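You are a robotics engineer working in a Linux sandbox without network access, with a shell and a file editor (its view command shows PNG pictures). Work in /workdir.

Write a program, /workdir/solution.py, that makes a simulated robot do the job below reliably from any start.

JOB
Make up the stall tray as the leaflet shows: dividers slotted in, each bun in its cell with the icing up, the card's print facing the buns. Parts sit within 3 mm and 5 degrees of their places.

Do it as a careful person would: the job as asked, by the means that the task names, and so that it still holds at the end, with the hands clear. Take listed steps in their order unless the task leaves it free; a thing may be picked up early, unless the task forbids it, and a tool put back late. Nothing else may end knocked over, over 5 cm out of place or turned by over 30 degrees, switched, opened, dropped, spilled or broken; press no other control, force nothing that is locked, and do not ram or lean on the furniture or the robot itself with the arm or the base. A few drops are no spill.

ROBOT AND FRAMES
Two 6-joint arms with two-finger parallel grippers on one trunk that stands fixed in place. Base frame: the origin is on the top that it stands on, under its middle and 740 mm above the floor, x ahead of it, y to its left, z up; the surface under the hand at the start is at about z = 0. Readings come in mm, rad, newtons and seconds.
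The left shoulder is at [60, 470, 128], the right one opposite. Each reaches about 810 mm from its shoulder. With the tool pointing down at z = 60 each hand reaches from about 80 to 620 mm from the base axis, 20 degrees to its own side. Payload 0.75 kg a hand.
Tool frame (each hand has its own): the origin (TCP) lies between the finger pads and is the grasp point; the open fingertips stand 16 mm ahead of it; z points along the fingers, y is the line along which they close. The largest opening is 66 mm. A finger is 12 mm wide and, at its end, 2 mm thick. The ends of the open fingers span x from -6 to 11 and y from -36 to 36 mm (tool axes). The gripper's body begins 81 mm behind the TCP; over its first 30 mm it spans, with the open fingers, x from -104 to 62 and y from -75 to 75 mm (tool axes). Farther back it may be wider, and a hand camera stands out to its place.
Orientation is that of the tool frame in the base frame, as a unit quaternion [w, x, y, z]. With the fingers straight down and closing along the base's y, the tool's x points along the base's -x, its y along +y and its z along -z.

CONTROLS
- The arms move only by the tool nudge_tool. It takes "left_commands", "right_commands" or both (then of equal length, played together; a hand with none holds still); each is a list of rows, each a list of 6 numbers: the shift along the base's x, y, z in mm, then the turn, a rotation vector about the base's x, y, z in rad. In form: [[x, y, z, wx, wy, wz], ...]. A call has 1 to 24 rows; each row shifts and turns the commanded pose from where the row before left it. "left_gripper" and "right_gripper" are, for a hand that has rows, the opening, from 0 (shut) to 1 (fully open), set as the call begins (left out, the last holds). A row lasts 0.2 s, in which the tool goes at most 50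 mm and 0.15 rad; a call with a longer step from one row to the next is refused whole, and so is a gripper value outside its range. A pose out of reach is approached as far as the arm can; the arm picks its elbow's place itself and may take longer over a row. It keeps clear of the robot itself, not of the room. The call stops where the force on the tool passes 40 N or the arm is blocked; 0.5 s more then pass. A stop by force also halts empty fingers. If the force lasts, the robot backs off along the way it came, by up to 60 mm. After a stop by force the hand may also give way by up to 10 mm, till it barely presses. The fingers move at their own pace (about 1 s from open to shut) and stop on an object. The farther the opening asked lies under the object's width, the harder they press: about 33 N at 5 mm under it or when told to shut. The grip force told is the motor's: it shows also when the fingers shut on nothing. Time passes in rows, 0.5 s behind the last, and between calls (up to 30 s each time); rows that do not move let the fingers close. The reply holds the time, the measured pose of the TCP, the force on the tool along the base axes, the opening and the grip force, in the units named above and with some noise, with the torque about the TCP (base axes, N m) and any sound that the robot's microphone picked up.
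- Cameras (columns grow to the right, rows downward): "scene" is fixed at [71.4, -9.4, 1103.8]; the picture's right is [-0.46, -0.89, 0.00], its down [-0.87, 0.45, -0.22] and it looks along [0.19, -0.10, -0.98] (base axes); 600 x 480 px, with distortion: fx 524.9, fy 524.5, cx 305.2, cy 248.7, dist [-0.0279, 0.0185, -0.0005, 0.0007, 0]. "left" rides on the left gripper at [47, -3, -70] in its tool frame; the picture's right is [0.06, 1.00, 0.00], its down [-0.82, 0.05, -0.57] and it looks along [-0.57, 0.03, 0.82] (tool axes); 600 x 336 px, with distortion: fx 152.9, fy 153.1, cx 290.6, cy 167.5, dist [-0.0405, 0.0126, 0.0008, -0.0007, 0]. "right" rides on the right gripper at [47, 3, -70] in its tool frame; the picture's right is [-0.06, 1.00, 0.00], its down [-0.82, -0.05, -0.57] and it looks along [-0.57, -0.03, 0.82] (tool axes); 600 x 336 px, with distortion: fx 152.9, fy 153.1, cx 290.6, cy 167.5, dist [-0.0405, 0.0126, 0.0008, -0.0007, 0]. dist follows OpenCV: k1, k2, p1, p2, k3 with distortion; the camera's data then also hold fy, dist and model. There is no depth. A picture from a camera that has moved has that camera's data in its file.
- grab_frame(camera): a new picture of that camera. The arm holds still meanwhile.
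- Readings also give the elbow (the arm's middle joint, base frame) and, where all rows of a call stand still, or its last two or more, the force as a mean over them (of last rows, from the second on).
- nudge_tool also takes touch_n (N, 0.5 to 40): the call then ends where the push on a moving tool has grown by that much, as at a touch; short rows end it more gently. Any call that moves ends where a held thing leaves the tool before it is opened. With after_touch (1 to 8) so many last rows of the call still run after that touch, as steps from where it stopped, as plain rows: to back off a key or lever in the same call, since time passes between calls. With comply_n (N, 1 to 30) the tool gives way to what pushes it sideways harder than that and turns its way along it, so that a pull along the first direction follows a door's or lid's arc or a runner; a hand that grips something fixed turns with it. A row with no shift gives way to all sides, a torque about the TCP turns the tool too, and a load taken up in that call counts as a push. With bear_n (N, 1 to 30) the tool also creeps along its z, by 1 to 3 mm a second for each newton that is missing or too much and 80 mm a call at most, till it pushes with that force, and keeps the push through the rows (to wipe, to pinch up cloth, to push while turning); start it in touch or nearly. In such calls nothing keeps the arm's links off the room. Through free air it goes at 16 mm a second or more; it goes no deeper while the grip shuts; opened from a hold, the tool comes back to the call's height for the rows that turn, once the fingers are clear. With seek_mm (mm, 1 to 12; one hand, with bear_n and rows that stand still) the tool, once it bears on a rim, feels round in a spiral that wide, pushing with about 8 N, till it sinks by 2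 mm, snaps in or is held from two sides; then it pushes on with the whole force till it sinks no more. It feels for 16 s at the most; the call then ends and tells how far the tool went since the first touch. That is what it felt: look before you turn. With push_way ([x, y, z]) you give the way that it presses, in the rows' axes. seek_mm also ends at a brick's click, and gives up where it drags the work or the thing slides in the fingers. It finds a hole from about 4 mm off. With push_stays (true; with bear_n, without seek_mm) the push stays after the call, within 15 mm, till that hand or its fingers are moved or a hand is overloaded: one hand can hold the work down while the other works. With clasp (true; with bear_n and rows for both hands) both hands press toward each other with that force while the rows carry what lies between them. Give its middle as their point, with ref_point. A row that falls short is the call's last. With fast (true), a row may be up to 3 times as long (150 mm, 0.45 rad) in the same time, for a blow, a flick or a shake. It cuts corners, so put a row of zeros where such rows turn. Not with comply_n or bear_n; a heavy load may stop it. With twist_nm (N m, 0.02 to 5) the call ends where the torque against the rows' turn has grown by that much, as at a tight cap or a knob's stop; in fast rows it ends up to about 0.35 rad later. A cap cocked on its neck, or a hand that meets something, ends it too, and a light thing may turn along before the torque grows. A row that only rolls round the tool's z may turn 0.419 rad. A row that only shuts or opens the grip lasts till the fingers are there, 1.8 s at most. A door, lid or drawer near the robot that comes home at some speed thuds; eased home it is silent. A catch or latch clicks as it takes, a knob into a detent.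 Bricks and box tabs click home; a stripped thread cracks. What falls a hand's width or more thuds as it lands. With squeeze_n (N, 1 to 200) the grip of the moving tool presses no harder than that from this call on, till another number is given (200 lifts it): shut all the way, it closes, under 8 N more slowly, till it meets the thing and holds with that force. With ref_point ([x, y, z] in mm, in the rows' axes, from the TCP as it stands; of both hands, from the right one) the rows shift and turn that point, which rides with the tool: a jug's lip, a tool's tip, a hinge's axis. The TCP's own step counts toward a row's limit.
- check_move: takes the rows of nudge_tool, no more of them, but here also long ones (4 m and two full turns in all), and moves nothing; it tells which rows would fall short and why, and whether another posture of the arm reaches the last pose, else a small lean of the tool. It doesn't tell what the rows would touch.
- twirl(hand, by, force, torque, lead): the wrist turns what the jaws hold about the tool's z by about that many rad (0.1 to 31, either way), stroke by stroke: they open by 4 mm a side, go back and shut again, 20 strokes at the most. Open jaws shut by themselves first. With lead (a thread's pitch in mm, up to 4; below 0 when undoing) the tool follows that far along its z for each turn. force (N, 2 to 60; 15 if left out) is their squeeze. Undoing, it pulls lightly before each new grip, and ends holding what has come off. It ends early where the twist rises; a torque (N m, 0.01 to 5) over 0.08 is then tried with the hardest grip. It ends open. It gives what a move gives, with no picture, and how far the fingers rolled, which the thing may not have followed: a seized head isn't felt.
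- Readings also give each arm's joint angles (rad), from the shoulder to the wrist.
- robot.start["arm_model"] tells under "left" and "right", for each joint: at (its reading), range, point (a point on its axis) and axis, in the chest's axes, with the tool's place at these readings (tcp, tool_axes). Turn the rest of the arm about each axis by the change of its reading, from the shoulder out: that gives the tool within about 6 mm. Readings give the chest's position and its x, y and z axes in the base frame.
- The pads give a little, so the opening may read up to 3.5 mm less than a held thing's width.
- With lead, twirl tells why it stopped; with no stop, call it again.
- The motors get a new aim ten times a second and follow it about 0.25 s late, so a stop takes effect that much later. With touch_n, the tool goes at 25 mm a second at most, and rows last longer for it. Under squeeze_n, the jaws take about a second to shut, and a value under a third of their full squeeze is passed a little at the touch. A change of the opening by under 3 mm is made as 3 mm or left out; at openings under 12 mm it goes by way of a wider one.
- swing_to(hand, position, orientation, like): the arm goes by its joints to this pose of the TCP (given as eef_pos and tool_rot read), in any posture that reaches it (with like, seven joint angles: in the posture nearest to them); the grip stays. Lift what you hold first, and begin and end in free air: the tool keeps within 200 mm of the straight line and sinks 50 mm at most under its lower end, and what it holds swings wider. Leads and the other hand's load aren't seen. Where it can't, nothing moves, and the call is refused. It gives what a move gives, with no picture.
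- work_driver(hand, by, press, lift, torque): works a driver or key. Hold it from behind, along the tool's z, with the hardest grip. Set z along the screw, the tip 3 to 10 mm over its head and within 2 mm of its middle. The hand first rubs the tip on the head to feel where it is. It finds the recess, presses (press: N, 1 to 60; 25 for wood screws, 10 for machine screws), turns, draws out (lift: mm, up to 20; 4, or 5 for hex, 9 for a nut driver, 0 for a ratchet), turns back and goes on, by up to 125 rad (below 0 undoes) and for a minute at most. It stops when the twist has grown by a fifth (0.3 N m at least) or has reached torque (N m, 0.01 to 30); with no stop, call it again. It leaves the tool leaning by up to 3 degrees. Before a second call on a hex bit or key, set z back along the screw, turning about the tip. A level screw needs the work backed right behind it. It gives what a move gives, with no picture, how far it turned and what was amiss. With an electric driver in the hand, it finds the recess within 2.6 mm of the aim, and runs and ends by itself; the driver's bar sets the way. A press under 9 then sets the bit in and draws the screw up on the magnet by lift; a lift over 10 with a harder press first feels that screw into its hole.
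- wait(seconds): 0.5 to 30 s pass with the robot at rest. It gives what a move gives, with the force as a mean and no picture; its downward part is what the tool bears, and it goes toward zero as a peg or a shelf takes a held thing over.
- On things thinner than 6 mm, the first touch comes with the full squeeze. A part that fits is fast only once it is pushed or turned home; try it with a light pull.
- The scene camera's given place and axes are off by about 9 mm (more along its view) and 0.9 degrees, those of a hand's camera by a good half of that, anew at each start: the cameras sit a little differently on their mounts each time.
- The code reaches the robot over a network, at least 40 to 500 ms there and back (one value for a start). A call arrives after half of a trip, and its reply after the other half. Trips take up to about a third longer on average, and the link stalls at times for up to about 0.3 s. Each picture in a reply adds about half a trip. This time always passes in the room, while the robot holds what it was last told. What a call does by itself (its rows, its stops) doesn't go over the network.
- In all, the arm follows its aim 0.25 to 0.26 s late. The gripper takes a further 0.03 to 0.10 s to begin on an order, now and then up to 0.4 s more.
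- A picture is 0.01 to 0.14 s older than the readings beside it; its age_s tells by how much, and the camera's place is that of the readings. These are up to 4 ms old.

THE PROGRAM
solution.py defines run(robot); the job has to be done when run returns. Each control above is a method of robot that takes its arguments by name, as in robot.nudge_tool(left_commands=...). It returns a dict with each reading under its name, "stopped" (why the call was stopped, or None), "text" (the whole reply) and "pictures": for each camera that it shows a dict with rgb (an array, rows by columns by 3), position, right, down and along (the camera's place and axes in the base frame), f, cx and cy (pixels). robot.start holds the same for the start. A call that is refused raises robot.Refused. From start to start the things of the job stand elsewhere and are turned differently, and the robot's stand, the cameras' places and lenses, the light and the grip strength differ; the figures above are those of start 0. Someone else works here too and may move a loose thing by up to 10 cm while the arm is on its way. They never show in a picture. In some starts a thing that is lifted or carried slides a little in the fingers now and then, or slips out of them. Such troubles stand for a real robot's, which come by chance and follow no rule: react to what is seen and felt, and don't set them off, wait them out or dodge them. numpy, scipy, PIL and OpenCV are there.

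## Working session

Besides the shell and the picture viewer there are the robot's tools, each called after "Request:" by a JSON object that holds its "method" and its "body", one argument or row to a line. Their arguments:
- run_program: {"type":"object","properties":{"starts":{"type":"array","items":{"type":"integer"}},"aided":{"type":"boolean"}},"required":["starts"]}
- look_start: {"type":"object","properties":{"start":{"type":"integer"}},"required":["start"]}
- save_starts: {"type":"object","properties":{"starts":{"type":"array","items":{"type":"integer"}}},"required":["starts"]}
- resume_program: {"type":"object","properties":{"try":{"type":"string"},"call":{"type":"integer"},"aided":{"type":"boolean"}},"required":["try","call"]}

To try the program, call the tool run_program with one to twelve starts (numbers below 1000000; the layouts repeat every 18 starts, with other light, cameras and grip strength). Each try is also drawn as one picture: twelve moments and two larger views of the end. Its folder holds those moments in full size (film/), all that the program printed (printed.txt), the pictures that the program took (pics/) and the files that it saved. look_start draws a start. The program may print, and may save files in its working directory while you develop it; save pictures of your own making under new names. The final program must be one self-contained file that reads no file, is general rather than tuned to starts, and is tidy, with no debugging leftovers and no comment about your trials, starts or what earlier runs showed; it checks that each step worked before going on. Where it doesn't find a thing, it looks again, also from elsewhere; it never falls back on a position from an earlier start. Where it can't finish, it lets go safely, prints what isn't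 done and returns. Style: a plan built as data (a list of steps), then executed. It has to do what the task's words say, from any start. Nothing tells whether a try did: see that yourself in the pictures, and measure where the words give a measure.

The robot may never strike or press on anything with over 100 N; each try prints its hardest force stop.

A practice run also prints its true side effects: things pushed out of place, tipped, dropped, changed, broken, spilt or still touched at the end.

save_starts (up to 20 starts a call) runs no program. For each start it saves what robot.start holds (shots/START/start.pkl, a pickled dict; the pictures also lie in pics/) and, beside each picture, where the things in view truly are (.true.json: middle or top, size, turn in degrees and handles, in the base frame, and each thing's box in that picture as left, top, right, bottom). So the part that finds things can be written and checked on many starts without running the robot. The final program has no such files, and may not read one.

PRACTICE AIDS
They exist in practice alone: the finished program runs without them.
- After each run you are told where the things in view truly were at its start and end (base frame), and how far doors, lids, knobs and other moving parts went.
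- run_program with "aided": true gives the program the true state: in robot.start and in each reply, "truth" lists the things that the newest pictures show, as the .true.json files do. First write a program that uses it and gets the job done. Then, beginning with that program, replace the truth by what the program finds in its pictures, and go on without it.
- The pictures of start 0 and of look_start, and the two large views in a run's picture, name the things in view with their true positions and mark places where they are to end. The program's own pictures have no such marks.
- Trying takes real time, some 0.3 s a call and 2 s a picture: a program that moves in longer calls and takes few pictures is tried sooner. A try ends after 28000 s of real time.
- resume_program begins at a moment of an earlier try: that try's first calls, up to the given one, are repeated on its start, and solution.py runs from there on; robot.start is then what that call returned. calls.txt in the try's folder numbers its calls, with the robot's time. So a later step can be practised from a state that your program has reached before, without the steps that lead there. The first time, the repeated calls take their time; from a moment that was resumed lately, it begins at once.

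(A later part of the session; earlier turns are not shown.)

```bash
cd /workdir && cat src/d_arm.py src/e_bench.py
```

```text
# ---------------------------------------------------------------- the arms
# Joints: waist, shoulder, elbow, forearm roll, wrist, tool roll.

UPPER_ARM, FOREARM, HAND = (59.4, 0.0, 300.0), 300.0, 200.0
LOWEST = np.array([-2.9, -1.7, 0.55, -1.5, 0.2, -2.97])
HIGHEST = np.array([2.9, 1.15, 2.95, 1.5, 2.12, 2.97])
FULL_OPENING = 66.0
TIP, PAD = np.array([[3.0, 0.0, 16.0], [3.0, 0.0, 9.0]])
MOUNTS = {"left": twist([47.2051, -2.9418, -70.0181, -0.49, -0.461, 1.4597]),
          "right": twist([47.208, 2.6684, -70.0647, -0.4685, -0.4974, 1.5745])}
HOUSING = np.vstack([box_points(box, 22) for box in ((-40, 62, -75, 75, -125, -81), (-106, -40, -28, 28, -160, -81),
                                                     (-38, 38, -42, 42, -230, -125))])


def finger_points(opening):
    """Points on both fingers, in the tool frame."""
    z = np.array([16, 11, 5, -3, -12, -22, -32, -44, -58, -70, -80])
    back, front = np.interp(z, (-58, 16), (-30, -3)), np.interp(z, (-50, -28, 16), (27, 17, 9))
    inner, outer = np.interp(z, (-55, 16), (7, 0)), np.interp(z, (-50, -28, 10, 16), (29, 21, 3.5, 2))
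    P = np.vstack([np.c_[x, y + opening / 2, z] for x in np.linspace(back, front, 4) for y in (inner, outer)])
    return np.vstack([P, P * [1, -1, 1]])


def tool_pose(p, heading, lean=0.0):
    """The tool at p, pointing down and by lean toward the heading, its camera looking that way."""
    return pose(p, rot(EZ * heading) @ rot(EY * (np.pi - lean)))


class Arm:
    """One arm, in terms of its readings. Its soft joints are led by their sag and friction."""

    def __init__(self, robot, side):
        self.robot, self.side, self.mount = robot, side, MOUNTS[side]
        self.shoulder = np.add(robot.start["arm_model"][side]["point"][1], robot.start["chest position"])
        self.trim, self.aim = np.zeros((2, 6)), None
        self.read(robot.start)

    def links(self, q):
        """Poses of the elbow, the wrist and the tool."""
        elbow = pose(self.shoulder, rot(EZ * q[0]) @ rot(EY * q[1])) @ pose(UPPER_ARM, rot(EY * q[2]) @ rot(EZ * q[3]))
        wrist = elbow @ pose(EZ * FOREARM, rot(EY * q[4]) @ rot(EZ * q[5]))
        return elbow, wrist, wrist @ pose(EZ * HAND)

    def forward(self, q):
        return self.links(q)[2]

    def inverse(self, T):
        x, y, z = T[:3, 3] - HAND * T[:3, 2] - self.shoulder
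        upper, crook = np.linalg.norm(UPPER_ARM), np.arctan2(UPPER_ARM[0], UPPER_ARM[2])
        bend = np.arccos(np.clip((x * x + y * y + z * z - upper ** 2 - FOREARM ** 2) / (2 * upper * FOREARM), -1, 1))
        tip = np.arctan2(np.hypot(x, y), z) - np.arctan2(FOREARM * np.sin(bend), upper + FOREARM * np.cos(bend))
        waist = np.arctan2(y, x)
        M = (rot(EZ * waist) @ rot(EY * (tip + bend))).T @ T[:3, :3]
        return np.array([waist, tip - crook, bend + crook, np.arctan2(M[1, 2], M[0, 2]),
                         np.arccos(np.clip(M[2, 2], -1, 1)), np.arctan2(M[2, 1], -M[2, 0])])

    def read(self, reply):
        self.q = self.inverse(pose(reply[self.side + "_eef_pos"], quat_to_rot(reply[self.side + "_tool_rot"])))
        self.opening, self.angles = reply[self.side + "_opening"], list(reply[self.side + "_joint angles"])

    def lead(self, q, way):
        """The joint aim that has the arm at q while its joints run the given ways (-1 to 1)."""
        sag = np.array([0, -16 * np.sin(q[1] + 0.2) - 10 * np.sin(q[1] + q[2]), -8, 0, 0, 0])
        friction = np.array([2, 11 + 0.38 * abs(sag[1]), 9, 4, 5, 2.5])
        return q + (sag + way * friction) / 1000 + self.trim[0] + way * self.trim[1]

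    def take_charge(self):
        """Sets the aim to where the arm stands, for when it is not known where the aim lies."""
        self.aim = self.forward(self.lead(self.q, 0))
        w = rotvec(self.aim[:3, :3])
        half = np.linalg.norm(w) / 2
        self.read(self.robot.swing_to(hand=self.side, position=self.aim[:3, 3].tolist(), like=self.angles,
                                      orientation=[np.cos(half), *(unit(w) * np.sin(half))]))

    def send(self, aims, **options):
        """Runs the commanded pose through the aims."""
        rows = []
        for aim in aims:
            step = gap(aim, self.aim)
            parts = int(max(np.linalg.norm(step[:3]) / 48, np.linalg.norm(step[3:]) / 0.145)) + 1
            rows, self.aim = rows + [(step / parts).tolist()] * parts, aim
        for chunk in np.array_split(rows, (len(rows) + 23) // 24):
            reply = self.robot.nudge_tool(**{self.side + "_commands": chunk.tolist()}, **options)
            self.read(reply)
            reason = reply["stopped"] or next((key for key in reply if "out of reach" in key), None)
            if reason:
                self.take_charge()
                raise Trouble(f"the {self.side} arm was stopped: {reason}")

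    def follow(self, path, rest=True, **options):
        """Leads the joints along a path, a row for each point; at rest the lead is taken off so that they stay."""
        aims, way = [], np.zeros(6)
        for q, step in zip(path, np.diff(np.vstack([self.q, path]), axis=0)):
            way = np.clip(way + step / 0.0006, -1, 1)
            aims.append(self.forward(self.lead(q, way)))
        self.send(aims + ([aims[-1]] * 2 + [self.forward(self.lead(path[-1], 0))] if rest else []), **options)
        return way

    def reach(self, path, **options):
        """Follows a path through free air and learns from where the joints end."""
        way = self.follow(path, **options)
        short = np.clip(path[-1] - self.q, -0.008, 0.008) * (np.abs(way) == 1)
        self.trim = np.clip(self.trim + 0.3 * np.array([short, short * way]), -0.008, 0.008)

    def set_opening(self, opening, **options):
        self.send([self.aim], **{self.side + "_gripper": float(np.clip(opening / FULL_OPENING, 0, 1))}, **options)


class Belief:
    """A Kalman filter over the errors of both arms and the scene camera and the places of tray and stand.

    An arm has six joint offsets, two joints' give under its weight, and the shift and turn of its hand."""

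    SLOTS = {"left": np.r_[0:14], "right": np.r_[14:28], "scene": np.r_[28:34], "tray": np.r_[34:37],
             "stand": np.r_[37:40]}
    SCATTER = {"hand": spread(0.5, 0.5, 0.5, *[0.15 * DEG] * 3), "scene": spread(6, 6, 25, 0.03, 0.03, 0.6 * DEG)}

    def __init__(self, arms):
        arm = [*np.array([1.2, 1.5, 1.5, 2.5, 2, 2, 0.4, 0.4]) * DEG, 1, 1, 1, *[0.4 * DEG] * 3]
        self.arms, self.x = arms, np.zeros(40)
        self.P = spread(*arm, *arm, 6, 6, 9, *[0.6 * DEG] * 3, *[1.0] * 6)

    @staticmethod
    def _offsets(e, q):
        return e[:6] + [0, e[6] * np.sin(q[1] + 0.2), e[7] * np.sin(q[1] + q[2]), 0, 0, 0]

    def tool(self, arm, q=None, x=None):
        """Where the tool truly is at the readings q."""
        q, e = arm.q if q is None else q, (self.x if x is None else x)[self.SLOTS[arm.side]]
        return arm.forward(q + self._offsets(e, q)) @ twist(e[8:])

    def joints(self, arm, T):
        """The readings at which the tool truly is at T."""
        e = self.x[self.SLOTS[arm.side]]
        q = arm.inverse(T @ inv(twist(e[8:])))
        return q - self._offsets(e, q - e[:6])

    def eye(self, view, x=None):
        if view.camera == "scene":
            return view.told @ twist((self.x if x is None else x)[self.SLOTS["scene"]])
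        arm = self.arms[view.camera]
        return self.tool(arm, arm.inverse(view.told @ inv(MOUNTS[arm.side])), x) @ arm.mount

    def place(self, name, x=None):
        px, py, yaw = (self.x if x is None else x)[self.SLOTS[name]]
        return flat(px, py, 0, yaw)

    def put(self, name, T):
        i = self.SLOTS[name]
        self.x[i], self.P[i], self.P[:, i] = (T[0, 3], T[1, 3], yaw_of(T)), 0, 0
        self.loosen(name, 25, 4 * DEG)

    def loosen(self, name, shift, turn):
        i = self.SLOTS[name]
        self.P[np.ix_(i, i)] += spread(shift, shift, turn)

    def _linear(self, view, name, x, around):
        """How the thing's pose in the camera differs from around, and how that changes with the state."""
        def miss(x):
            return untwist(inv(self.eye(view, x) @ around) @ self.place(name, x))
        base, J = miss(x), np.zeros((6, len(x)))
        for i in np.r_[self.SLOTS[view.camera], self.SLOTS[name]]:
            J[:, i] = (miss(x + 1e-5 * np.eye(len(x))[i]) - base) / 1e-5
        return base, J

    def scatter(self, view):
        return self.SCATTER["scene" if view.camera == "scene" else "hand"]

    def expect(self, view, name):
        """The pose in which the camera should see the thing, and its covariance."""
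        guess = inv(self.eye(view)) @ self.place(name)
        J = self._linear(view, name, self.x, guess)[1]
        return guess, J @ self.P @ J.T + self.scatter(view)

    def learn(self, view, name, fit):
        """Takes in a fit. Gives the thing's pose as this picture has it, which holds best close to this posture."""
        noise = np.linalg.inv(fit.info + 1e-6 * np.eye(6)) + self.scatter(view)
        guess, doubt = self.expect(view, name)
        miss = untwist(inv(guess) @ fit.T)
        if miss @ np.linalg.solve(doubt + noise, miss) > 25:
            self.loosen(name, 25, 4 * DEG)
        x = self.x
        for _ in range(4):
            miss, J = self._linear(view, name, x, fit.T)
            gain = np.linalg.solve(J @ self.P @ J.T + noise, J @ self.P).T
            x = self.x + gain @ (J @ (x - self.x) - miss)
        keep = np.eye(len(x)) - gain @ J
        self.x, self.P = x, keep @ self.P @ keep.T + gain @ noise @ gain.T
        guess = inv(self.eye(view)) @ self.place(name)
        pull = fit.info @ untwist(inv(guess) @ fit.T)
        return self.place(name) @ twist(np.linalg.solve(fit.info + np.linalg.inv(self.scatter(view)), pull))


def paced(arm, corners, speed):
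    """Joint rows along straight joint moves between the corners, eased in and out; speed in mm a row."""
    fine = np.vstack([corners[:1], *(np.linspace(a, b, 7)[1:] for a, b in zip(corners[:-1], corners[1:]))])
    poses = [arm.forward(q) for q in fine]
    steps = np.array([gap(b, a) for a, b in zip(poses[:-1], poses[1:])])
    rows = np.r_[0, np.cumsum(np.maximum(np.linalg.norm(steps[:, :3], axis=1),
                                         300 * np.linalg.norm(steps[:, 3:], axis=1)) / speed + 1e-6)]
    pace = np.r_[0.4, 0.8, np.ones(max(int(np.ceil(rows[-1] - 2.3)), 0)), 0.7, 0.3, 0.1]
    when = np.cumsum(pace) / pace.sum() * rows[-1]
    return np.array([np.interp(when, rows, joint) for joint in fine.T]).T


# ---------------------------------------------------------------- what stands where

POLE = Solid([(-50, 50, -50, 50, 0, 90), (-100, 25, -25, 25, 0, 600)], [], [TABLE_COLOUR] * 6)
PLINTH = Solid([(-200, 105, -105, 105, 0, 22), (-70, 70, -70, 70, 0, 170)], [], [TABLE_COLOUR] * 6)
BOARD = Solid([(-4, 170, -214, 214, -12, 302)], [], [TABLE_COLOUR] * 6)
CLUTTER_HEIGHT, SWING = 100.0, 35 * DEG
BUN_DOUBT = spread(8, 8, 3, 0.001, 0.001, 0.001)
PUSHED = spread(9, 9, 2, 0.01, 0.01, 0.03)
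BALL = np.array([[x, y, z] for x in (-1, 0, 1) for y in (-1, 0, 1) for z in (-1, 0, 1)], float)


class Part:
    """A loose thing: what it is on (table, stand, tray or a hand) and its pose there.

    A thing that is "lost" keeps the pose at which it was last known, if there is one. home is what it was last
    taken from, with its pose there; gripped_at is its pose as the fingers shut, and slid how it has moved since."""

    def __init__(self, name, shape, on, at):
        self.name, self.shape, self.on, self.at = name, shape, on, at
        self.home, self.gripped_at, self.slid = (on, at), None, np.zeros(3)
        self.hull = shape.skin[::37] if isinstance(shape, Dome) else box_points(shape.bounds.T, 12)


class Bench:
    """The robot's picture of the work table, kept up from its cameras."""

    def __init__(self, robot):
        self.robot, self.arms = robot, {side: Arm(robot, side) for side in MOUNTS}
        self.belief, self.found, self.leaflets = Belief(self.arms), set(), []
        self.parts = [Part("long divider", LONG, "stand", flat(0, 60, 6)),
                      Part("card", CARD, "stand", flat(90, -19.5, 6))]
        self.parts += [Part("short divider", SHORT, "stand", flat(-70, y, 6)) for y in (20, -20, -60)]
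        self.parts += [Part(name, shape, "lost", None) for name, shape in BUNS.items() for _ in range(2)]
        self.charted, self.to_clutter = np.zeros(TopView.XY.shape[:2], bool), None

    def frame(self, name):
        if name in self.arms:
            return self.belief.tool(self.arms[name])
        return np.eye(4) if name in ("table", "lost") else self.belief.place(name)

    def where(self, part):
        return self.frame(part.on) @ part.at

    def on(self, name):
        return [part for part in self.parts if part.on == name]

    def lose(self, part):
        part.on, part.at = "lost", self.where(part)

    def load(self, arm):
        """Sets of points on what the hand holds, and on a plate also as it would hang after a swing in the fingers."""
        sets = [apply(part.at, part.hull) for part in self.on(arm.side)]
        for P in [P for P, part in zip(sets, self.on(arm.side)) if isinstance(part.shape, Solid)]:
            sets.append(PAD + (P - PAD) @ rot(EY * np.sign(P[:, 0].mean() - PAD[0]) * SWING))
        return sets

    def bodies(self, but=()):
        """The kit as placed shapes, but for the given parts and all that is on the given carriers."""
        fixtures = [(shape, self.frame(name)) for name, shape in (("tray", TRAY), ("stand", STAND))
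                    if name in self.found and name not in but]
        carriers = [name for name in ("table", *self.found, *self.arms) if name not in but]
        return fixtures + [(part.shape, self.where(part)) for part in self.parts
                           if part.on in carriers and part not in but]

    def limbs(self, arm):
        """Sets of points whose hulls cover the arm."""
        elbow, wrist, _ = arm.links(arm.q)
        joints, tool = [arm.shoulder * [1, 1, 0], arm.shoulder, elbow[:3, 3], wrist[:3, 3]], self.frame(arm.side)
        return ([np.vstack([a + 55 * unit(BALL), b + 55 * unit(BALL)]) for a, b in zip(joints[:-1], joints[1:])]
                + [apply(tool, HOUSING), apply(tool, finger_points(arm.opening))])

    def look(self, camera):
        view = View(camera, self.robot.grab_frame(camera=camera)["pictures"][camera])
        if camera in self.arms:
            self.arms[camera].q = self.arms[camera].inverse(view.told @ inv(MOUNTS[camera]))
        self.mask(view)
        return view

    def mask(self, view):
        view.free[:] = 1
        back = inv(self.belief.eye(view))
        for arm in self.arms.values():
            if arm.side == view.camera:
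                for hull in Fingers(arm.opening).hulls:
                    view.hide(apply(inv(arm.mount), hull), 2)
            else:
                for limb in self.limbs(arm):
                    view.hide(apply(back, limb), 3)

    def find_fingers(self, view):
        """Learns how the camera sits on its hand from the fingers in its picture; tells whether they were found."""
        arm, told = self.arms[view.camera], inv(MOUNTS[view.camera])
        view.free[:], carry = 1, adjoint(inv(told))
        doubt, fingers = carry @ spread(3, 3, 6, *[0.35 * DEG] * 3) @ carry.T, Fingers(arm.opening)
        fit = max((Fit(view, fingers, told, doubt, (), WIDE, pose(shift) @ told) for shift in
                   itertools.product((-6, -2, 2, 6), (-5, 0, 5), (-12, -6, 0, 6, 12))), key=lambda fit: fit.score)
        if fit.score > 0.56:
            arm.mount = inv(fit.T)
        self.mask(view)
        return fit.score > 0.56

    def fixture(self, name):
        plates, buns = ([(part.shape, part.at) for part in self.on(name) if isinstance(part.shape, kind)]
                        for kind in (Solid, Dome))
        return Group([(TRAY if name == "tray" else STAND, np.eye(4)), *plates], buns)

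    def others(self, view, but):
        back = inv(self.belief.eye(view))
        return [(shape, back @ T) for shape, T in self.bodies(but)]

    def sight(self, view, name):
        """The pose of the tray or stand as the picture has it, or None where it is not seen near its place."""
        shape, others = self.fixture(name), self.others(view, [name])
        guess, doubt = self.belief.expect(view, name)
        fit = best_fit(view, shape, guess, doubt, others, good=1.0 if view.camera == "scene" else 0.72)
        if fit.score < 0.5:
            fit = max(fit, best_fit(view, shape, guess, doubt + PUSHED, others), key=lambda fit: fit.score)
        enough = np.interp(self.belief.eye(view)[2, 3], (130, 200), (0.35, 0.5))
        return self.belief.learn(view, name, fit) if fit.score > enough and fit.count > 120 else None

    def search(self, view, name):
        """Looks for the tray or stand all over the picture; tells whether it was found."""
        eye, fits = self.belief.eye(view), []
        for spot in TopView(view, eye, 18).fixtures():
            rivals = {(other, turn): Fit(view, self.fixture(other), inv(eye) @ spot @ flat(0, 0, 0, turn) @ flat(0, y),
                                         spread(12, 12, 8, 0.04, 0.04, 0.06))
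                      for other, y in (("tray", -8), ("stand", 0)) for turn in (0, np.pi)}
            first, second = sorted(rivals, key=lambda key: -rivals[key].score)[:2]
            if first[0] == name and rivals[first].score > max(0.55, rivals[second].score + 0.04):
                fits.append(rivals[first])
        fits = [fit for fit in fits if fit.count > 120]
        if fits:
            self.belief.put(name, eye @ max(fits, key=lambda fit: fit.score).T)
            self.found.add(name)
        return bool(fits) and self.sight(view, name) is not None

    def find_leaflets(self, view):
        eye = self.belief.eye(view)
        for foot in TopView(view, eye, 0).leaflets():
            guess = inv(eye) @ foot @ LEAFLET_LEAN
            fit = best_fit(view, LEAFLET, guess, spread(10, 25, 5, 0.005, 0.01, 0.03), self.others(view, []))
            T = eye @ fit.T
            new = all(np.linalg.norm(gap(old, T)[:3]) > 250 for old in self.leaflets)
            if new and fit.score > 0.75 and fit.count > 60 and abs(yaw_of(T)) < 25 * DEG:
                self.leaflets.append(T)

    def find_print(self, view):
        """Turns the card on the stand round, in thought, if its print proves to be on the other face."""
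        for card in (part for part in self.on("stand") if part.shape is CARD and "stand" in self.found):
            T = inv(self.belief.eye(view)) @ self.where(card)
            P, facing = apply(T, [[x, 0, z] for x in range(-20, 21, 5) for z in range(30, 61, 5)]), inv(T)[:3, 3]
            if view.shows(P).all() and abs(unit(facing)[1]) > 0.25:
                _, green, blue = view.colours(view.project(P)[None])[0].T + 4
                if (np.median(green / blue) > 1.6) != (facing[1] < 0):
                    card.at = card.at @ flat(0, 0, 0, np.pi)

    def find_buns(self, view):
        """Brings the places of the loose buns up to date from all that the picture shows of them."""
        eye = self.belief.eye(view)
        top, boards = TopView(view, eye, 28), [(LEAFLET, inv(eye) @ T) for T in self.leaflets]
        for name, shape in BUNS.items():
            loose = [part for part in self.parts if part.name == name and part.on in ("table", "lost")]
            known = [self.where(part)[:2, 3] for part in self.parts
                     if isinstance(part.shape, Dome) and part not in loose and part.on != "lost"]
            others, pairs = self.others(view, loose) + boards, []
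            for spot in top.buns(shape) if loose else ():
                fit = Fit(view, shape, inv(eye) @ raised(spot, shape.HALF_HEIGHT), BUN_DOUBT, others, NEAR)
                ray = eye[:3, :3] @ fit.T[:3, 3]
                T = pose(eye[:3, 3] + ray * (shape.HALF_HEIGHT - eye[2, 3]) / ray[2])
                if fit.score > 0.52 and fit.count > 25 and all(np.linalg.norm(T[:2, 3] - xy) > 35 for xy in known):
                    pairs += [(140 - fit.score if part.on == "lost" else np.linalg.norm(gap(T, part.at)[:2]), part, T)
                              for part in loose]
            while pairs and min(pair[0] for pair in pairs) < 140:
                _, part, T = min(pairs, key=lambda pair: pair[0])
                part.on, part.at = "table", T
                pairs = [pair for pair in pairs if pair[1] is not part and pair[2] is not T]

    def chart(self, view):
        """Notes where the table is bare or bears the kit; on all the rest something may stand."""
        self.charted |= TopView(view, self.belief.eye(view), 0).bare()
        ground = np.dstack([TopView.XY, np.zeros(self.charted.shape)])
        for shape, T in self.bodies(self.arms):
            self.charted |= box_distance(apply(inv(T), ground), *shape.bounds) < 40
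        clutter = ndimage.binary_opening(~self.charted, np.ones((5, 5)))
        self.to_clutter = ndimage.distance_transform_edt(~clutter) * TopView.STEP

    def leeway(self, P):
        """Distance of points from where unknown things may stand."""
        cells = (P[:, :2] - TopView.XY[0, 0]).T / TopView.STEP
        aside = 0 if self.to_clutter is None else ndimage.map_coordinates(self.to_clutter, cells, order=0)
        above = P[:, 2] - CLUTTER_HEIGHT
        return np.where(aside == 0, above, np.hypot(aside, np.maximum(above, 0)))

    def clearance(self, P, but=(), floor=True):
        """Distance of points from the table and all that stands on it."""
        fixed = [(POLE, np.eye(4))] + [(PLINTH, flat(*arm.shoulder[:2])) for arm in self.arms.values()]
        room = P[:, 2].copy() if floor else np.full(len(P), np.inf)
        for shape, T in self.bodies(but) + fixed + [(BOARD, T) for T in self.leaflets]:
            Q = apply(inv(T), P)
            rough = box_distance(Q, *shape.bounds)
            near = rough < 15
            rough[near] = shape.distance(Q[near])
            room = np.minimum(room, rough)
        return room

    def flesh(self, arm, q, opening, load):
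        """Points on the forearm, the hand and its load, and how far the arm reaches out around each."""
        hand = np.vstack([HOUSING, finger_points(opening), *load])
        forearm = np.linspace(*[T[:3, 3] for T in arm.links(q)[:2]], 8)
        girth = np.r_[np.full(8, 45), np.full(len(HOUSING), 8), np.zeros(len(hand) - len(HOUSING))]
        return np.vstack([forearm, apply(self.belief.tool(arm, q), hand)]), girth

    def room(self, arm, postures, opening, load=(), but=(), wary=False):
        """How much room the arm and its load (sets of points in the tool frame) have in each of the postures.

        Wary, it also counts on unknown things, and on a bun anywhere on the table."""
        points, girths = zip(*(self.flesh(arm, q, opening, load) for q in postures))
        P = np.vstack(points)
        room = self.clearance(P, [*but, *self.arms])
        if wary:
            room = np.min([room, self.leeway(P), P[:, 2] - 2 * Dome.HALF_HEIGHT + 8], axis=0)
        return (room.reshape(len(postures), -1) - girths[0]).min(1)

    def apart(self, arm, postures, opening, other, other_q, other_opening, load=()):
        """How much room the arm has in each of the postures beside the other arm."""
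        P, girth = self.flesh(other, other_q, other_opening, self.load(other) if other_q is other.q else ())
        tree, room = spatial.cKDTree(P), []
        for q in postures:
            Q, own = self.flesh(arm, q, opening, load)
            distance, nearest = tree.query(Q, distance_upper_bound=130)
            room.append((np.minimum(distance, 130) - own - np.r_[girth, 0][nearest]).min())
        return np.array(room)
```

```bash
cd /workdir && cat src/f_motion.py src/h_buns.py src/i_job.py
```

```text
# ---------------------------------------------------------------- getting about

BRISK, STEADY, GENTLE = 40.0, 14.0, 5.0
MARGIN, HEADROOM = 20.0, 60.0
# Spots that a hand looks at in search of things: x, and y toward the hand's own side.
LOOKOUTS = ((340, 170), (260, 0), (400, 330), (380, -50), (300, 520), (120, 240), (560, 330), (480, 520))


def within(q, spare=0.0):
    return bool(np.all((q > LOWEST + spare) & (q < HIGHEST - spare)))


class Mover(Bench):
    """Moves the hands about the bench, in true poses."""

    def other(self, arm):
        return next(other for other in self.arms.values() if other is not arm)

    def strain(self, arm, T, opening, but=(), above=45.0):
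        """How awkward it is to bring the tool down to T: infinite where it is out of reach or there is no room."""
        postures = [self.belief.joints(arm, raised(T, height)) for height in (0, above)]
        if not all(within(q, 0.04) for q in postures):
            return np.inf
        room, q = self.room(arm, postures, opening, (), but).min(), postures[1]
        if room < 0:
            return np.inf
        return max(6 - room, 0) / 4 + 4 * max(0.9 - q[2], 0) + 4 * max(q[2] - 2.6, 0) + abs(q[3]) + 0.05 * abs(q[5])

    def route(self, arm, goal, opening, margin):
        """The corners of a way with a margin all along, out of a web of postures above and nearer the shoulder."""
        start, load, other = arm.q, self.load(arm), self.other(arm)

        def room(postures):
            return np.minimum(self.room(arm, postures, opening, load, wary=True),
                              self.apart(arm, postures, opening, other, other.q, other.opening, load))

        def distance(a, b):
            return np.linalg.norm((a - b) * [400, 400, 400, 150, 200, 150], axis=-1)

        def clear(postures):
            need = np.min([slack + 0.2 * distance(postures, q) for q, slack in zip((start, goal), ends)], 0)
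            return room(postures) > np.minimum(need, margin) - 2

        def passable(a, b):
            return clear(np.linspace(a, b, int(distance(a, b) / 25) + 3)[1:-1]).all()

        ends, nodes = room([start, goal]), []
        if passable(start, goal):
            return np.array([start, goal])
        for swing, roll in np.ndindex(3, 3):
            T = arm.forward(start + (goal - start) * np.r_[[swing] * 5, roll] / 2)
            outward = unit((T[:3, 3] - arm.shoulder) * [1, 1, 0])
            nodes += [arm.inverse(moved(T, lift * EZ - pull * outward))
                      for lift in (0, 25, 55, 100, 180) for pull in (0, 70, 160)]
        nodes = np.array([q for q in nodes if within(q)] + [start])
        nodes = np.vstack([start, goal, nodes[clear(nodes)]])
        cost, passed = distance(nodes[:, None], nodes[None]) + 30, set()
        cost[0, 1] = cost[1, 0] = 0
        for _ in range(250):
            before = csgraph.dijkstra(cost, indices=1, return_predecessors=True)[1]
            if before[0] < 0:
                break
            way = [0]
            while way[-1] != 1:
                way.append(before[way[-1]])
            for a, b in zip(way[:-1], way[1:]):
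                if (a, b) not in passed and not passable(nodes[a], nodes[b]):
                    cost[a, b] = cost[b, a] = 0
                    break
                passed.add((a, b))
            else:
                return nodes[way]
        if margin < 4:
            raise Trouble(f"the {arm.side} arm finds no free way")
        return self.route(arm, goal, opening, margin / 2)

    def travel(self, arm, T, opening=None):
        """Takes the tool to T round all that is known to stand about; an empty hand goes to the opening meanwhile."""
        goal = self.belief.joints(arm, T)
        if not within(goal):
            raise Trouble(f"the {arm.side} arm does not reach there")
        options = {} if opening is None else {arm.side + "_gripper": opening / FULL_OPENING}
        arm.reach(paced(arm, self.route(arm, goal, max(arm.opening, opening or 0), MARGIN), BRISK), **options)

    def line(self, arm, T, speed):
        """Joint rows that take the tool straight to T."""
        here = self.frame(arm.side)
        step = gap(T, here)
        shares = np.linspace(0, 1, int(np.linalg.norm(step[:3]) / 20) + 2)[1:]
        corners = np.array([arm.q, *(self.belief.joints(arm, moved(here, share * step)) for share in shares)])
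        if not within(corners[-1], -0.06):
            raise Trouble(f"the {arm.side} arm does not reach there")
        return paced(arm, corners, speed)

    def glide(self, arm, T, speed=STEADY):
        arm.reach(self.line(arm, T, speed))

    def settle(self, arm, T, point, slack):
        """Glides to T again and again till a point of the tool is within the slack, sideways and in height."""
        for _ in range(6):
            off = apply(self.frame(arm.side), point) - apply(T, point)
            if np.hypot(*off[:2]) < slack[0] and abs(off[2]) < slack[1]:
                break
            self.glide(arm, T, GENTLE)

    def rise(self, arm, height, speed=STEADY):
        self.glide(arm, raised(self.frame(arm.side), height), speed)

    def aloft(self, arm, T):
        """The tool pose T, raised till hand and load pass over the buns, or as far as the arm reaches."""
        lowest = apply(T, np.vstack([finger_points(arm.opening), *self.load(arm)]))[:, 2].min()
        poses = (raised(T, height) for height in np.arange(HEADROOM - lowest, 0, -10))
        return next((high for high in poses if within(self.belief.joints(arm, high), 0.03)), T)

    def carry(self, arm, T):
        """Takes the load straight up and then across, to high above the tool pose T."""
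        self.glide(arm, self.aloft(arm, self.frame(arm.side)))
        self.travel(arm, self.aloft(arm, T))

    def aside(self, arm):
        """The pose in which an arm waits at its own side: folded and high, or level and low with a load."""
        spot, load = arm.shoulder * [1, 1, 0] + 190 * EX, self.load(arm)
        for height in range(90, 290, 20) if load else ():
            T = tool_pose(spot + (70, 0, height), 0)
            if self.room(arm, [self.belief.joints(arm, T)], arm.opening, load, wary=True)[0] > MARGIN:
                return T
        return tool_pose(spot + 290 * EZ, 0)

    def park(self, arm):
        if np.linalg.norm(gap(self.frame(arm.side), self.aside(arm))[:3]) > 60:
            self.travel(arm, self.aside(arm))

    def withdraw(self):
        """From wherever the arms are: up, in toward the shoulders and round to the sides."""
        for arm in self.arms.values():
            arm.take_charge()
            here, parked = arm.forward(arm.q), arm.inverse(self.aside(arm))
            up = arm.inverse(raised(here, np.clip(290 - here[2, 3], 0, 70)))
            corners = [arm.q, up if within(up, -0.15) else arm.q, np.r_[arm.q[0], parked[1:5], arm.q[5]], parked]
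            arm.reach(paced(arm, np.array(corners), BRISK))

    def overlook(self, arm, x, y, height=230.0):
        """A picture from an empty hand that stands high and back from a spot on the table and looks at it."""
        way = np.array([x, y, 0]) - arm.shoulder * [1, 1, 0]
        span = np.linalg.norm(way)
        for reach in np.arange(np.clip(span - 110, 190, 480), 180, -40):
            lean = np.clip(np.arctan2(span - reach + 50, height + 70) - 15 * DEG, -10 * DEG, 35 * DEG)
            T = tool_pose(arm.shoulder * [1, 1, 0] + reach * unit(way) + height * EZ, np.arctan2(way[1], way[0]), lean)
            q = self.belief.joints(arm, T)
            if within(q) and self.room(arm, [q], FULL_OPENING)[0] > MARGIN:
                self.travel(arm, T, FULL_OPENING)
                break
        return self.look(arm.side)

    def find_fixtures(self, view):
        """Sights the tray and the stand, searching for each that is not at its place; gives those that were seen."""
        return {name for name in ("tray", "stand")
                if name in self.found and self.sight(view, name) is not None or self.search(view, name)}

    def get_bearings(self):
        """Finds the tray, the stand and the leaflets, and learns how cameras and arms are off."""
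        self.withdraw()
        views = [self.look("scene")]
        self.find_fixtures(views[0])
        self.find_leaflets(views[0])
        for arm in self.arms.values():
            side, fingers_found = np.sign(arm.shoulder[1]), False
            for x, y in LOOKOUTS[:4]:
                view = self.overlook(arm, x, side * y)
                fingers_found = fingers_found or self.find_fingers(view)
                if fingers_found:
                    views.append(view)
                    if ("stand" if side > 0 else "tray") in self.find_fixtures(view):
                        break
            if not fingers_found:
                raise Trouble(f"the {arm.side} camera does not show its fingers")
            self.park(arm)
        if len(self.found) < 2:
            raise Trouble("the tray or the stand was not found")
        self.leaflets.clear()
        for view in views:
            self.find_leaflets(view)
        for view in views:
            self.find_print(view)
            self.find_buns(view)
            self.chart(view)


# ---------------------------------------------------------------- buns

BUN_SQUEEZE, BUN_OPENING = 4.0, 64.0
BUN_HOLD = np.array([3.0, 0.0, 7.0])
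BUN_GRIPS = [(2 * abs(lean), tool_pose((0, 0, 0), 0, lean) @ pose(-BUN_HOLD))
             for lean in np.array([0, 10, 20, 30, 40, -10, -20]) * DEG]
HOVER = 58.0


class BunHandler(PlateHandler):
    """Takes the buns from the table to their cells."""

    def best_turn(self, arm, G, spot, part):
        """The least strain of a grip on a bun whose middle is at the spot, and the bun's turn that goes with it."""
        turns = [flat(*spot, yaw_of(self.frame("tray")) + turn) for turn in np.arange(0, 360, 15) * DEG]
        return min(((self.strain(arm, T @ G, BUN_OPENING - 2, [part], HOVER), T) for T in turns),
                   key=lambda option: option[0])

    def best_carry(self, arm, part, start, goal):
        """The cost, the hand, the grip and the bun's poses at both ends, to carry it between two spots."""
        best = (np.inf, arm, None, None, None)
        for cost, G in BUN_GRIPS if start is not None else [(0, inv(part.at))]:
            if cost + 1 < best[0]:
                setting, there = self.best_turn(arm, G, goal, part)
                taking, here = self.best_turn(arm, G, start, part) if start is not None and setting < np.inf else (0, None)
                best = min(best, (cost + taking + setting, arm, G, here, there), key=lambda option: option[0])
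        return best

    def free_spots(self, but):
        """Spots on the bare table with room round them, those first that both arms reach best."""
        spots = np.array(list(itertools.product(range(110, 480, 15), range(-400, 401, 15), [Dome.HALF_HEIGHT])))
        room = np.minimum(self.clearance(spots, [*but, *self.arms], floor=False), self.leeway(spots))
        far = np.max([np.linalg.norm(spots - arm.shoulder, axis=1) for arm in self.arms.values()], axis=0)
        order, chosen = np.argsort(far - 3 * np.minimum(room, 70)), []
        for spot in spots[order[room[order] > 42]]:
            if all(np.linalg.norm(spot - other) > 50 for other in chosen):
                chosen.append(spot)
        return chosen[:8]

    def grip_spot(self, part):
        """Where the fingers go round a bun: at its middle, or at the middle of the cell that it lies in."""
        middle = self.where(part)[:3, 3]
        cells = apply(self.frame("tray"), [cell(column, row)[:3, 3] for column in range(4) for row in (BACK, FRONT)])
        return next((spot for spot in cells if part.on == "tray" and np.linalg.norm(spot - middle) < 9), middle)

    def plan_bun(self, part, goal):
        """The next carry: to the cell, or else to a spot from which the other hand gets it there. Tells which."""
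        start = None if part.on in self.arms else self.grip_spot(part)
        arms = [self.arms[part.on]] if part.on in self.arms else self.arms.values()
        options = [(*self.best_carry(arm, part, start, goal), True) for arm in arms]
        for spot in self.free_spots([part]):
            if min(option[0] for option in options) < 7:
                break
            for arm in arms:
                cost, *carry = self.best_carry(arm, part, start, spot)
                if cost < np.inf:
                    options.append((cost + 2 + self.best_carry(self.other(arm), part, spot, goal)[0], *carry, False))
        cost, *plan = min(options, key=lambda option: option[0])
        if cost == np.inf:
            raise Trouble(f"no grip takes the {part.name} to its cell")
        return plan

    def spot_bun(self, view, part, near, doubt):
        """The pose of a bun that is close to the pose near, or None where the picture does not show it there.

        Buns differ in size, so the outline tells the distance only roughly."""
        eye, doubt = self.belief.eye(view), spread(*doubt)
        shape = part.shape.squeezed(self.arms[part.on].opening) if part.on in self.arms else part.shape
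        others = self.others(view, [part]) if part.on == "table" else None
        fit = best_fit(view, shape, inv(eye) @ near, spread(2, 2, 1, 0.001, 0.001, 0.001), others, good=0.55)
        if fit.score < 0.4 or fit.count < 25 or not shape.iced(view, fit.T):
            return None
        miss, ray = untwist(inv(near) @ eye @ fit.T)[:3], inv(fit.T)[:3, 3]
        return near @ pose(doubt @ np.linalg.solve(doubt + 0.1 * np.eye(3) + np.outer(ray, ray) * 0.02 ** 2, miss))

    def track_bun(self, view, part):
        T = self.spot_bun(view, part, self.where(part), (1.5, 0.5, 1)) if holds(self.arms[part.on], part) else None
        if T is None:
            raise Trouble(f"the {part.name} is not seen in the fingers")
        part.at = inv(self.frame(part.on)) @ T

    def find_bun(self, view, part, turn):
        """Brings the place of a bun on the table or in the tray up to date, and gives its pose with that turn."""
        carrier = self.see_tray(view) if part.on == "tray" else np.eye(4)
        near = pose(apply(carrier, part.at[:3, 3]), turn)
        T = self.spot_bun(view, part, near, (4, 4, 0.3 if part.on == "tray" else 1))
        if T is None:
            part.on = "lost"
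            raise Trouble(f"the {part.name} is not where it was")
        part.at = inv(carrier) @ T
        return T

    def take_bun(self, arm, part, G, aim):
        self.park(self.other(arm))
        self.travel(arm, raised(aim @ G, HOVER), FULL_OPENING if part.on == "table" else BUN_OPENING)
        for height in (32, 0):
            view, before = self.look(arm.side), aim
            if height:
                self.find_buns(view)
            T = self.find_bun(view, part, aim[:3, :3])
            aim = moved(T, self.grip_spot(part) - self.where(part)[:3, 3])
            room = self.room(arm, [self.belief.joints(arm, aim @ G)], BUN_OPENING - 4, (), [part])[0]
            if np.linalg.norm(gap(aim, before)[:2]) > 25 or room < -3:
                raise Trouble(f"the {part.name} or its neighbour has been moved")
            self.glide(arm, raised(aim @ G, height), STEADY if height else GENTLE)
        arm.set_opening(0, squeeze_n=BUN_SQUEEZE)
        if not holds(arm, part):
            arm.set_opening(BUN_OPENING)
            raise Trouble(f"the fingers did not shut on the {part.name}")
        at = inv(self.frame(arm.side)) @ T
        part.on, part.at = arm.side, moved(at, -EY * at[1, 3])
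        self.rise(arm, 45)
        self.track_bun(self.look(arm.side), part)

    def release_bun(self, arm, part, carrier, at):
        arm.set_opening(BUN_OPENING)
        part.on, part.at = carrier, at
        self.rise(arm, 38, GENTLE)

    def set_down(self, arm, part, T):
        self.travel(arm, raised(T, 45) @ inv(part.at))
        self.track_bun(self.look(arm.side), part)
        self.glide(arm, T @ inv(part.at), GENTLE)
        self.release_bun(arm, part, "table", T)

    def set_in_cell(self, arm, part, place):
        """Lowers the bun into the middle of its cell by sight and lets go."""
        self.travel(arm, raised(self.frame("tray") @ place, HOVER) @ inv(part.at))
        for height, slack in ((12, (3, 4)), (1.5, (0.8, 1.5)), (1.5, (0.8, 1.5))):
            view = self.look(arm.side)
            self.track_bun(view, part)
            self.settle(arm, raised(self.see_tray(view) @ place, height) @ inv(part.at), part.at[:3, 3], slack)
        self.release_bun(arm, part, "tray", place)
        self.find_bun(self.look(arm.side), part, self.where(part)[:3, :3])

    def fill(self, part, place):
        """The whole step for a bun. It is set in anew while it is off the middle of its cell."""
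        for slack in (1.8, 1.8, 1.8, 2.1, 2.4, 2.7):
            arm, G, here, there, direct = self.plan_bun(part, (self.frame("tray") @ place)[:3, 3])
            turn = rot(EZ * (yaw_of(there) - yaw_of(self.frame("tray"))))
            if here is not None:
                self.take_bun(arm, part, G, here)
            if direct:
                self.set_in_cell(arm, part, pose(place[:3, 3], turn))
            else:
                self.set_down(arm, part, there)
            if direct and np.linalg.norm(gap(part.at, place)[:2]) < slack:
                return
        raise Trouble(f"the {part.name} does not get to the middle of its cell")


# ---------------------------------------------------------------- the job

# The leaflet's steps in their order: what to do, with which part, and that part's place in the tray's frame.
PLAN = [
    ("slot_in", "long divider", flat(0, 0, FLOOR)),
    ("slot_in", "short divider", flat(-PITCH, 0, FLOOR, np.pi / 2)),
    ("slot_in", "short divider", flat(0, 0, FLOOR, np.pi / 2)),
    ("slot_in", "short divider", flat(PITCH, 0, FLOOR, np.pi / 2)),
    ("slot_in", "card", flat(0, 83.5, FLOOR)),
    ("fill", "strawberry bun", cell(0, BACK)),
    ("fill", "vanilla bun", cell(1, BACK)),
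    ("fill", "pandan bun", cell(2, BACK)),
    ("fill", "chocolate bun", cell(3, BACK)),
    ("fill", "pandan bun", cell(0, FRONT)),
    ("fill", "chocolate bun", cell(1, FRONT)),
    ("fill", "strawberry bun", cell(2, FRONT)),
    ("fill", "vanilla bun", cell(3, FRONT)),
]
ATTEMPTS = 8


class Worker(BunHandler):
    """Works through the plan, and takes stock and tries again where a step did not work."""

    def __init__(self, robot):
        super().__init__(robot)
        self.chosen, self.done = {}, set()

    def choose(self, number):
        """The part for a step: the one it has begun with, else the nearest of its kind that is not spoken for."""
        _, name, place = PLAN[number]
        if number not in self.chosen or self.chosen[number].on in ("table", "lost"):
            taken = [part for other, part in self.chosen.items() if other != number]
            goal = self.frame("tray") @ place
            self.chosen[number] = min((part for part in self.parts if part.name == name and part not in taken),
                                      key=lambda part: np.inf if part.on == "lost" else np.linalg.norm(gap(self.where(part), goal)[:2]))
        if self.chosen[number].on == "lost":
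            raise Trouble(f"the {name} is not found")
        return self.chosen[number]

    def get_clear(self):
        """Raises the hands out of the work, and notes what they no longer hold."""
        for arm in self.arms.values():
            for part in self.on(arm.side):
                if not holds(arm, part):
                    part.on = "lost"
            self.glide(arm, self.aloft(arm, self.frame(arm.side)), GENTLE)

    def take_stock(self, wanted):
        """Looks the table over, from more and more places till the tray and a wanted part are seen."""
        def note(view):
            seen.update(self.find_fixtures(view))
            self.find_buns(view)
            self.chart(view)
            return "tray" in seen and any(part.name == wanted and part.on != "lost" and part not in placed
                                          for part in self.parts)

        seen, placed = set(), [self.chosen[number] for number in self.done]
        self.get_clear()
        for arm in self.arms.values():
            self.park(arm)
        if note(self.look("scene")):
            return
        for arm in (arm for arm in list(self.arms.values())[::-1] if not self.on(arm.side)):
            for x, y in LOOKOUTS:
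                if note(self.overlook(arm, x, np.sign(arm.shoulder[1]) * y)):
                    return
            self.park(arm)

    def carry_out(self, number):
        action, name, place = PLAN[number]
        for attempt in range(ATTEMPTS):
            try:
                if attempt:
                    self.take_stock(name)
                getattr(self, action)(self.choose(number), place)
                return self.done.add(number)
            except (Trouble, self.robot.Refused) as trouble:
                print(f"step {number + 1}: {trouble}")
        raise Trouble(f"step {number + 1} did not work")

    def finish(self):
        self.get_clear()
        for arm in self.arms.values():
            self.park(arm)


def run(robot):
    worker = Worker(robot)
    try:
        worker.get_bearings()
        for number in range(len(PLAN)):
            worker.carry_out(number)
    except (Trouble, robot.Refused) as trouble:
        print("stopped:", trouble)
    try:
        worker.finish()
    except (Trouble, robot.Refused) as trouble:
        print("stopped:", trouble)
    left = [f"{name} (step {number + 1})" for number, (_, name, _) in enumerate(PLAN) if number not in worker.done]
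    print("not done: " + ", ".join(left) if left else "the tray is made up")
```

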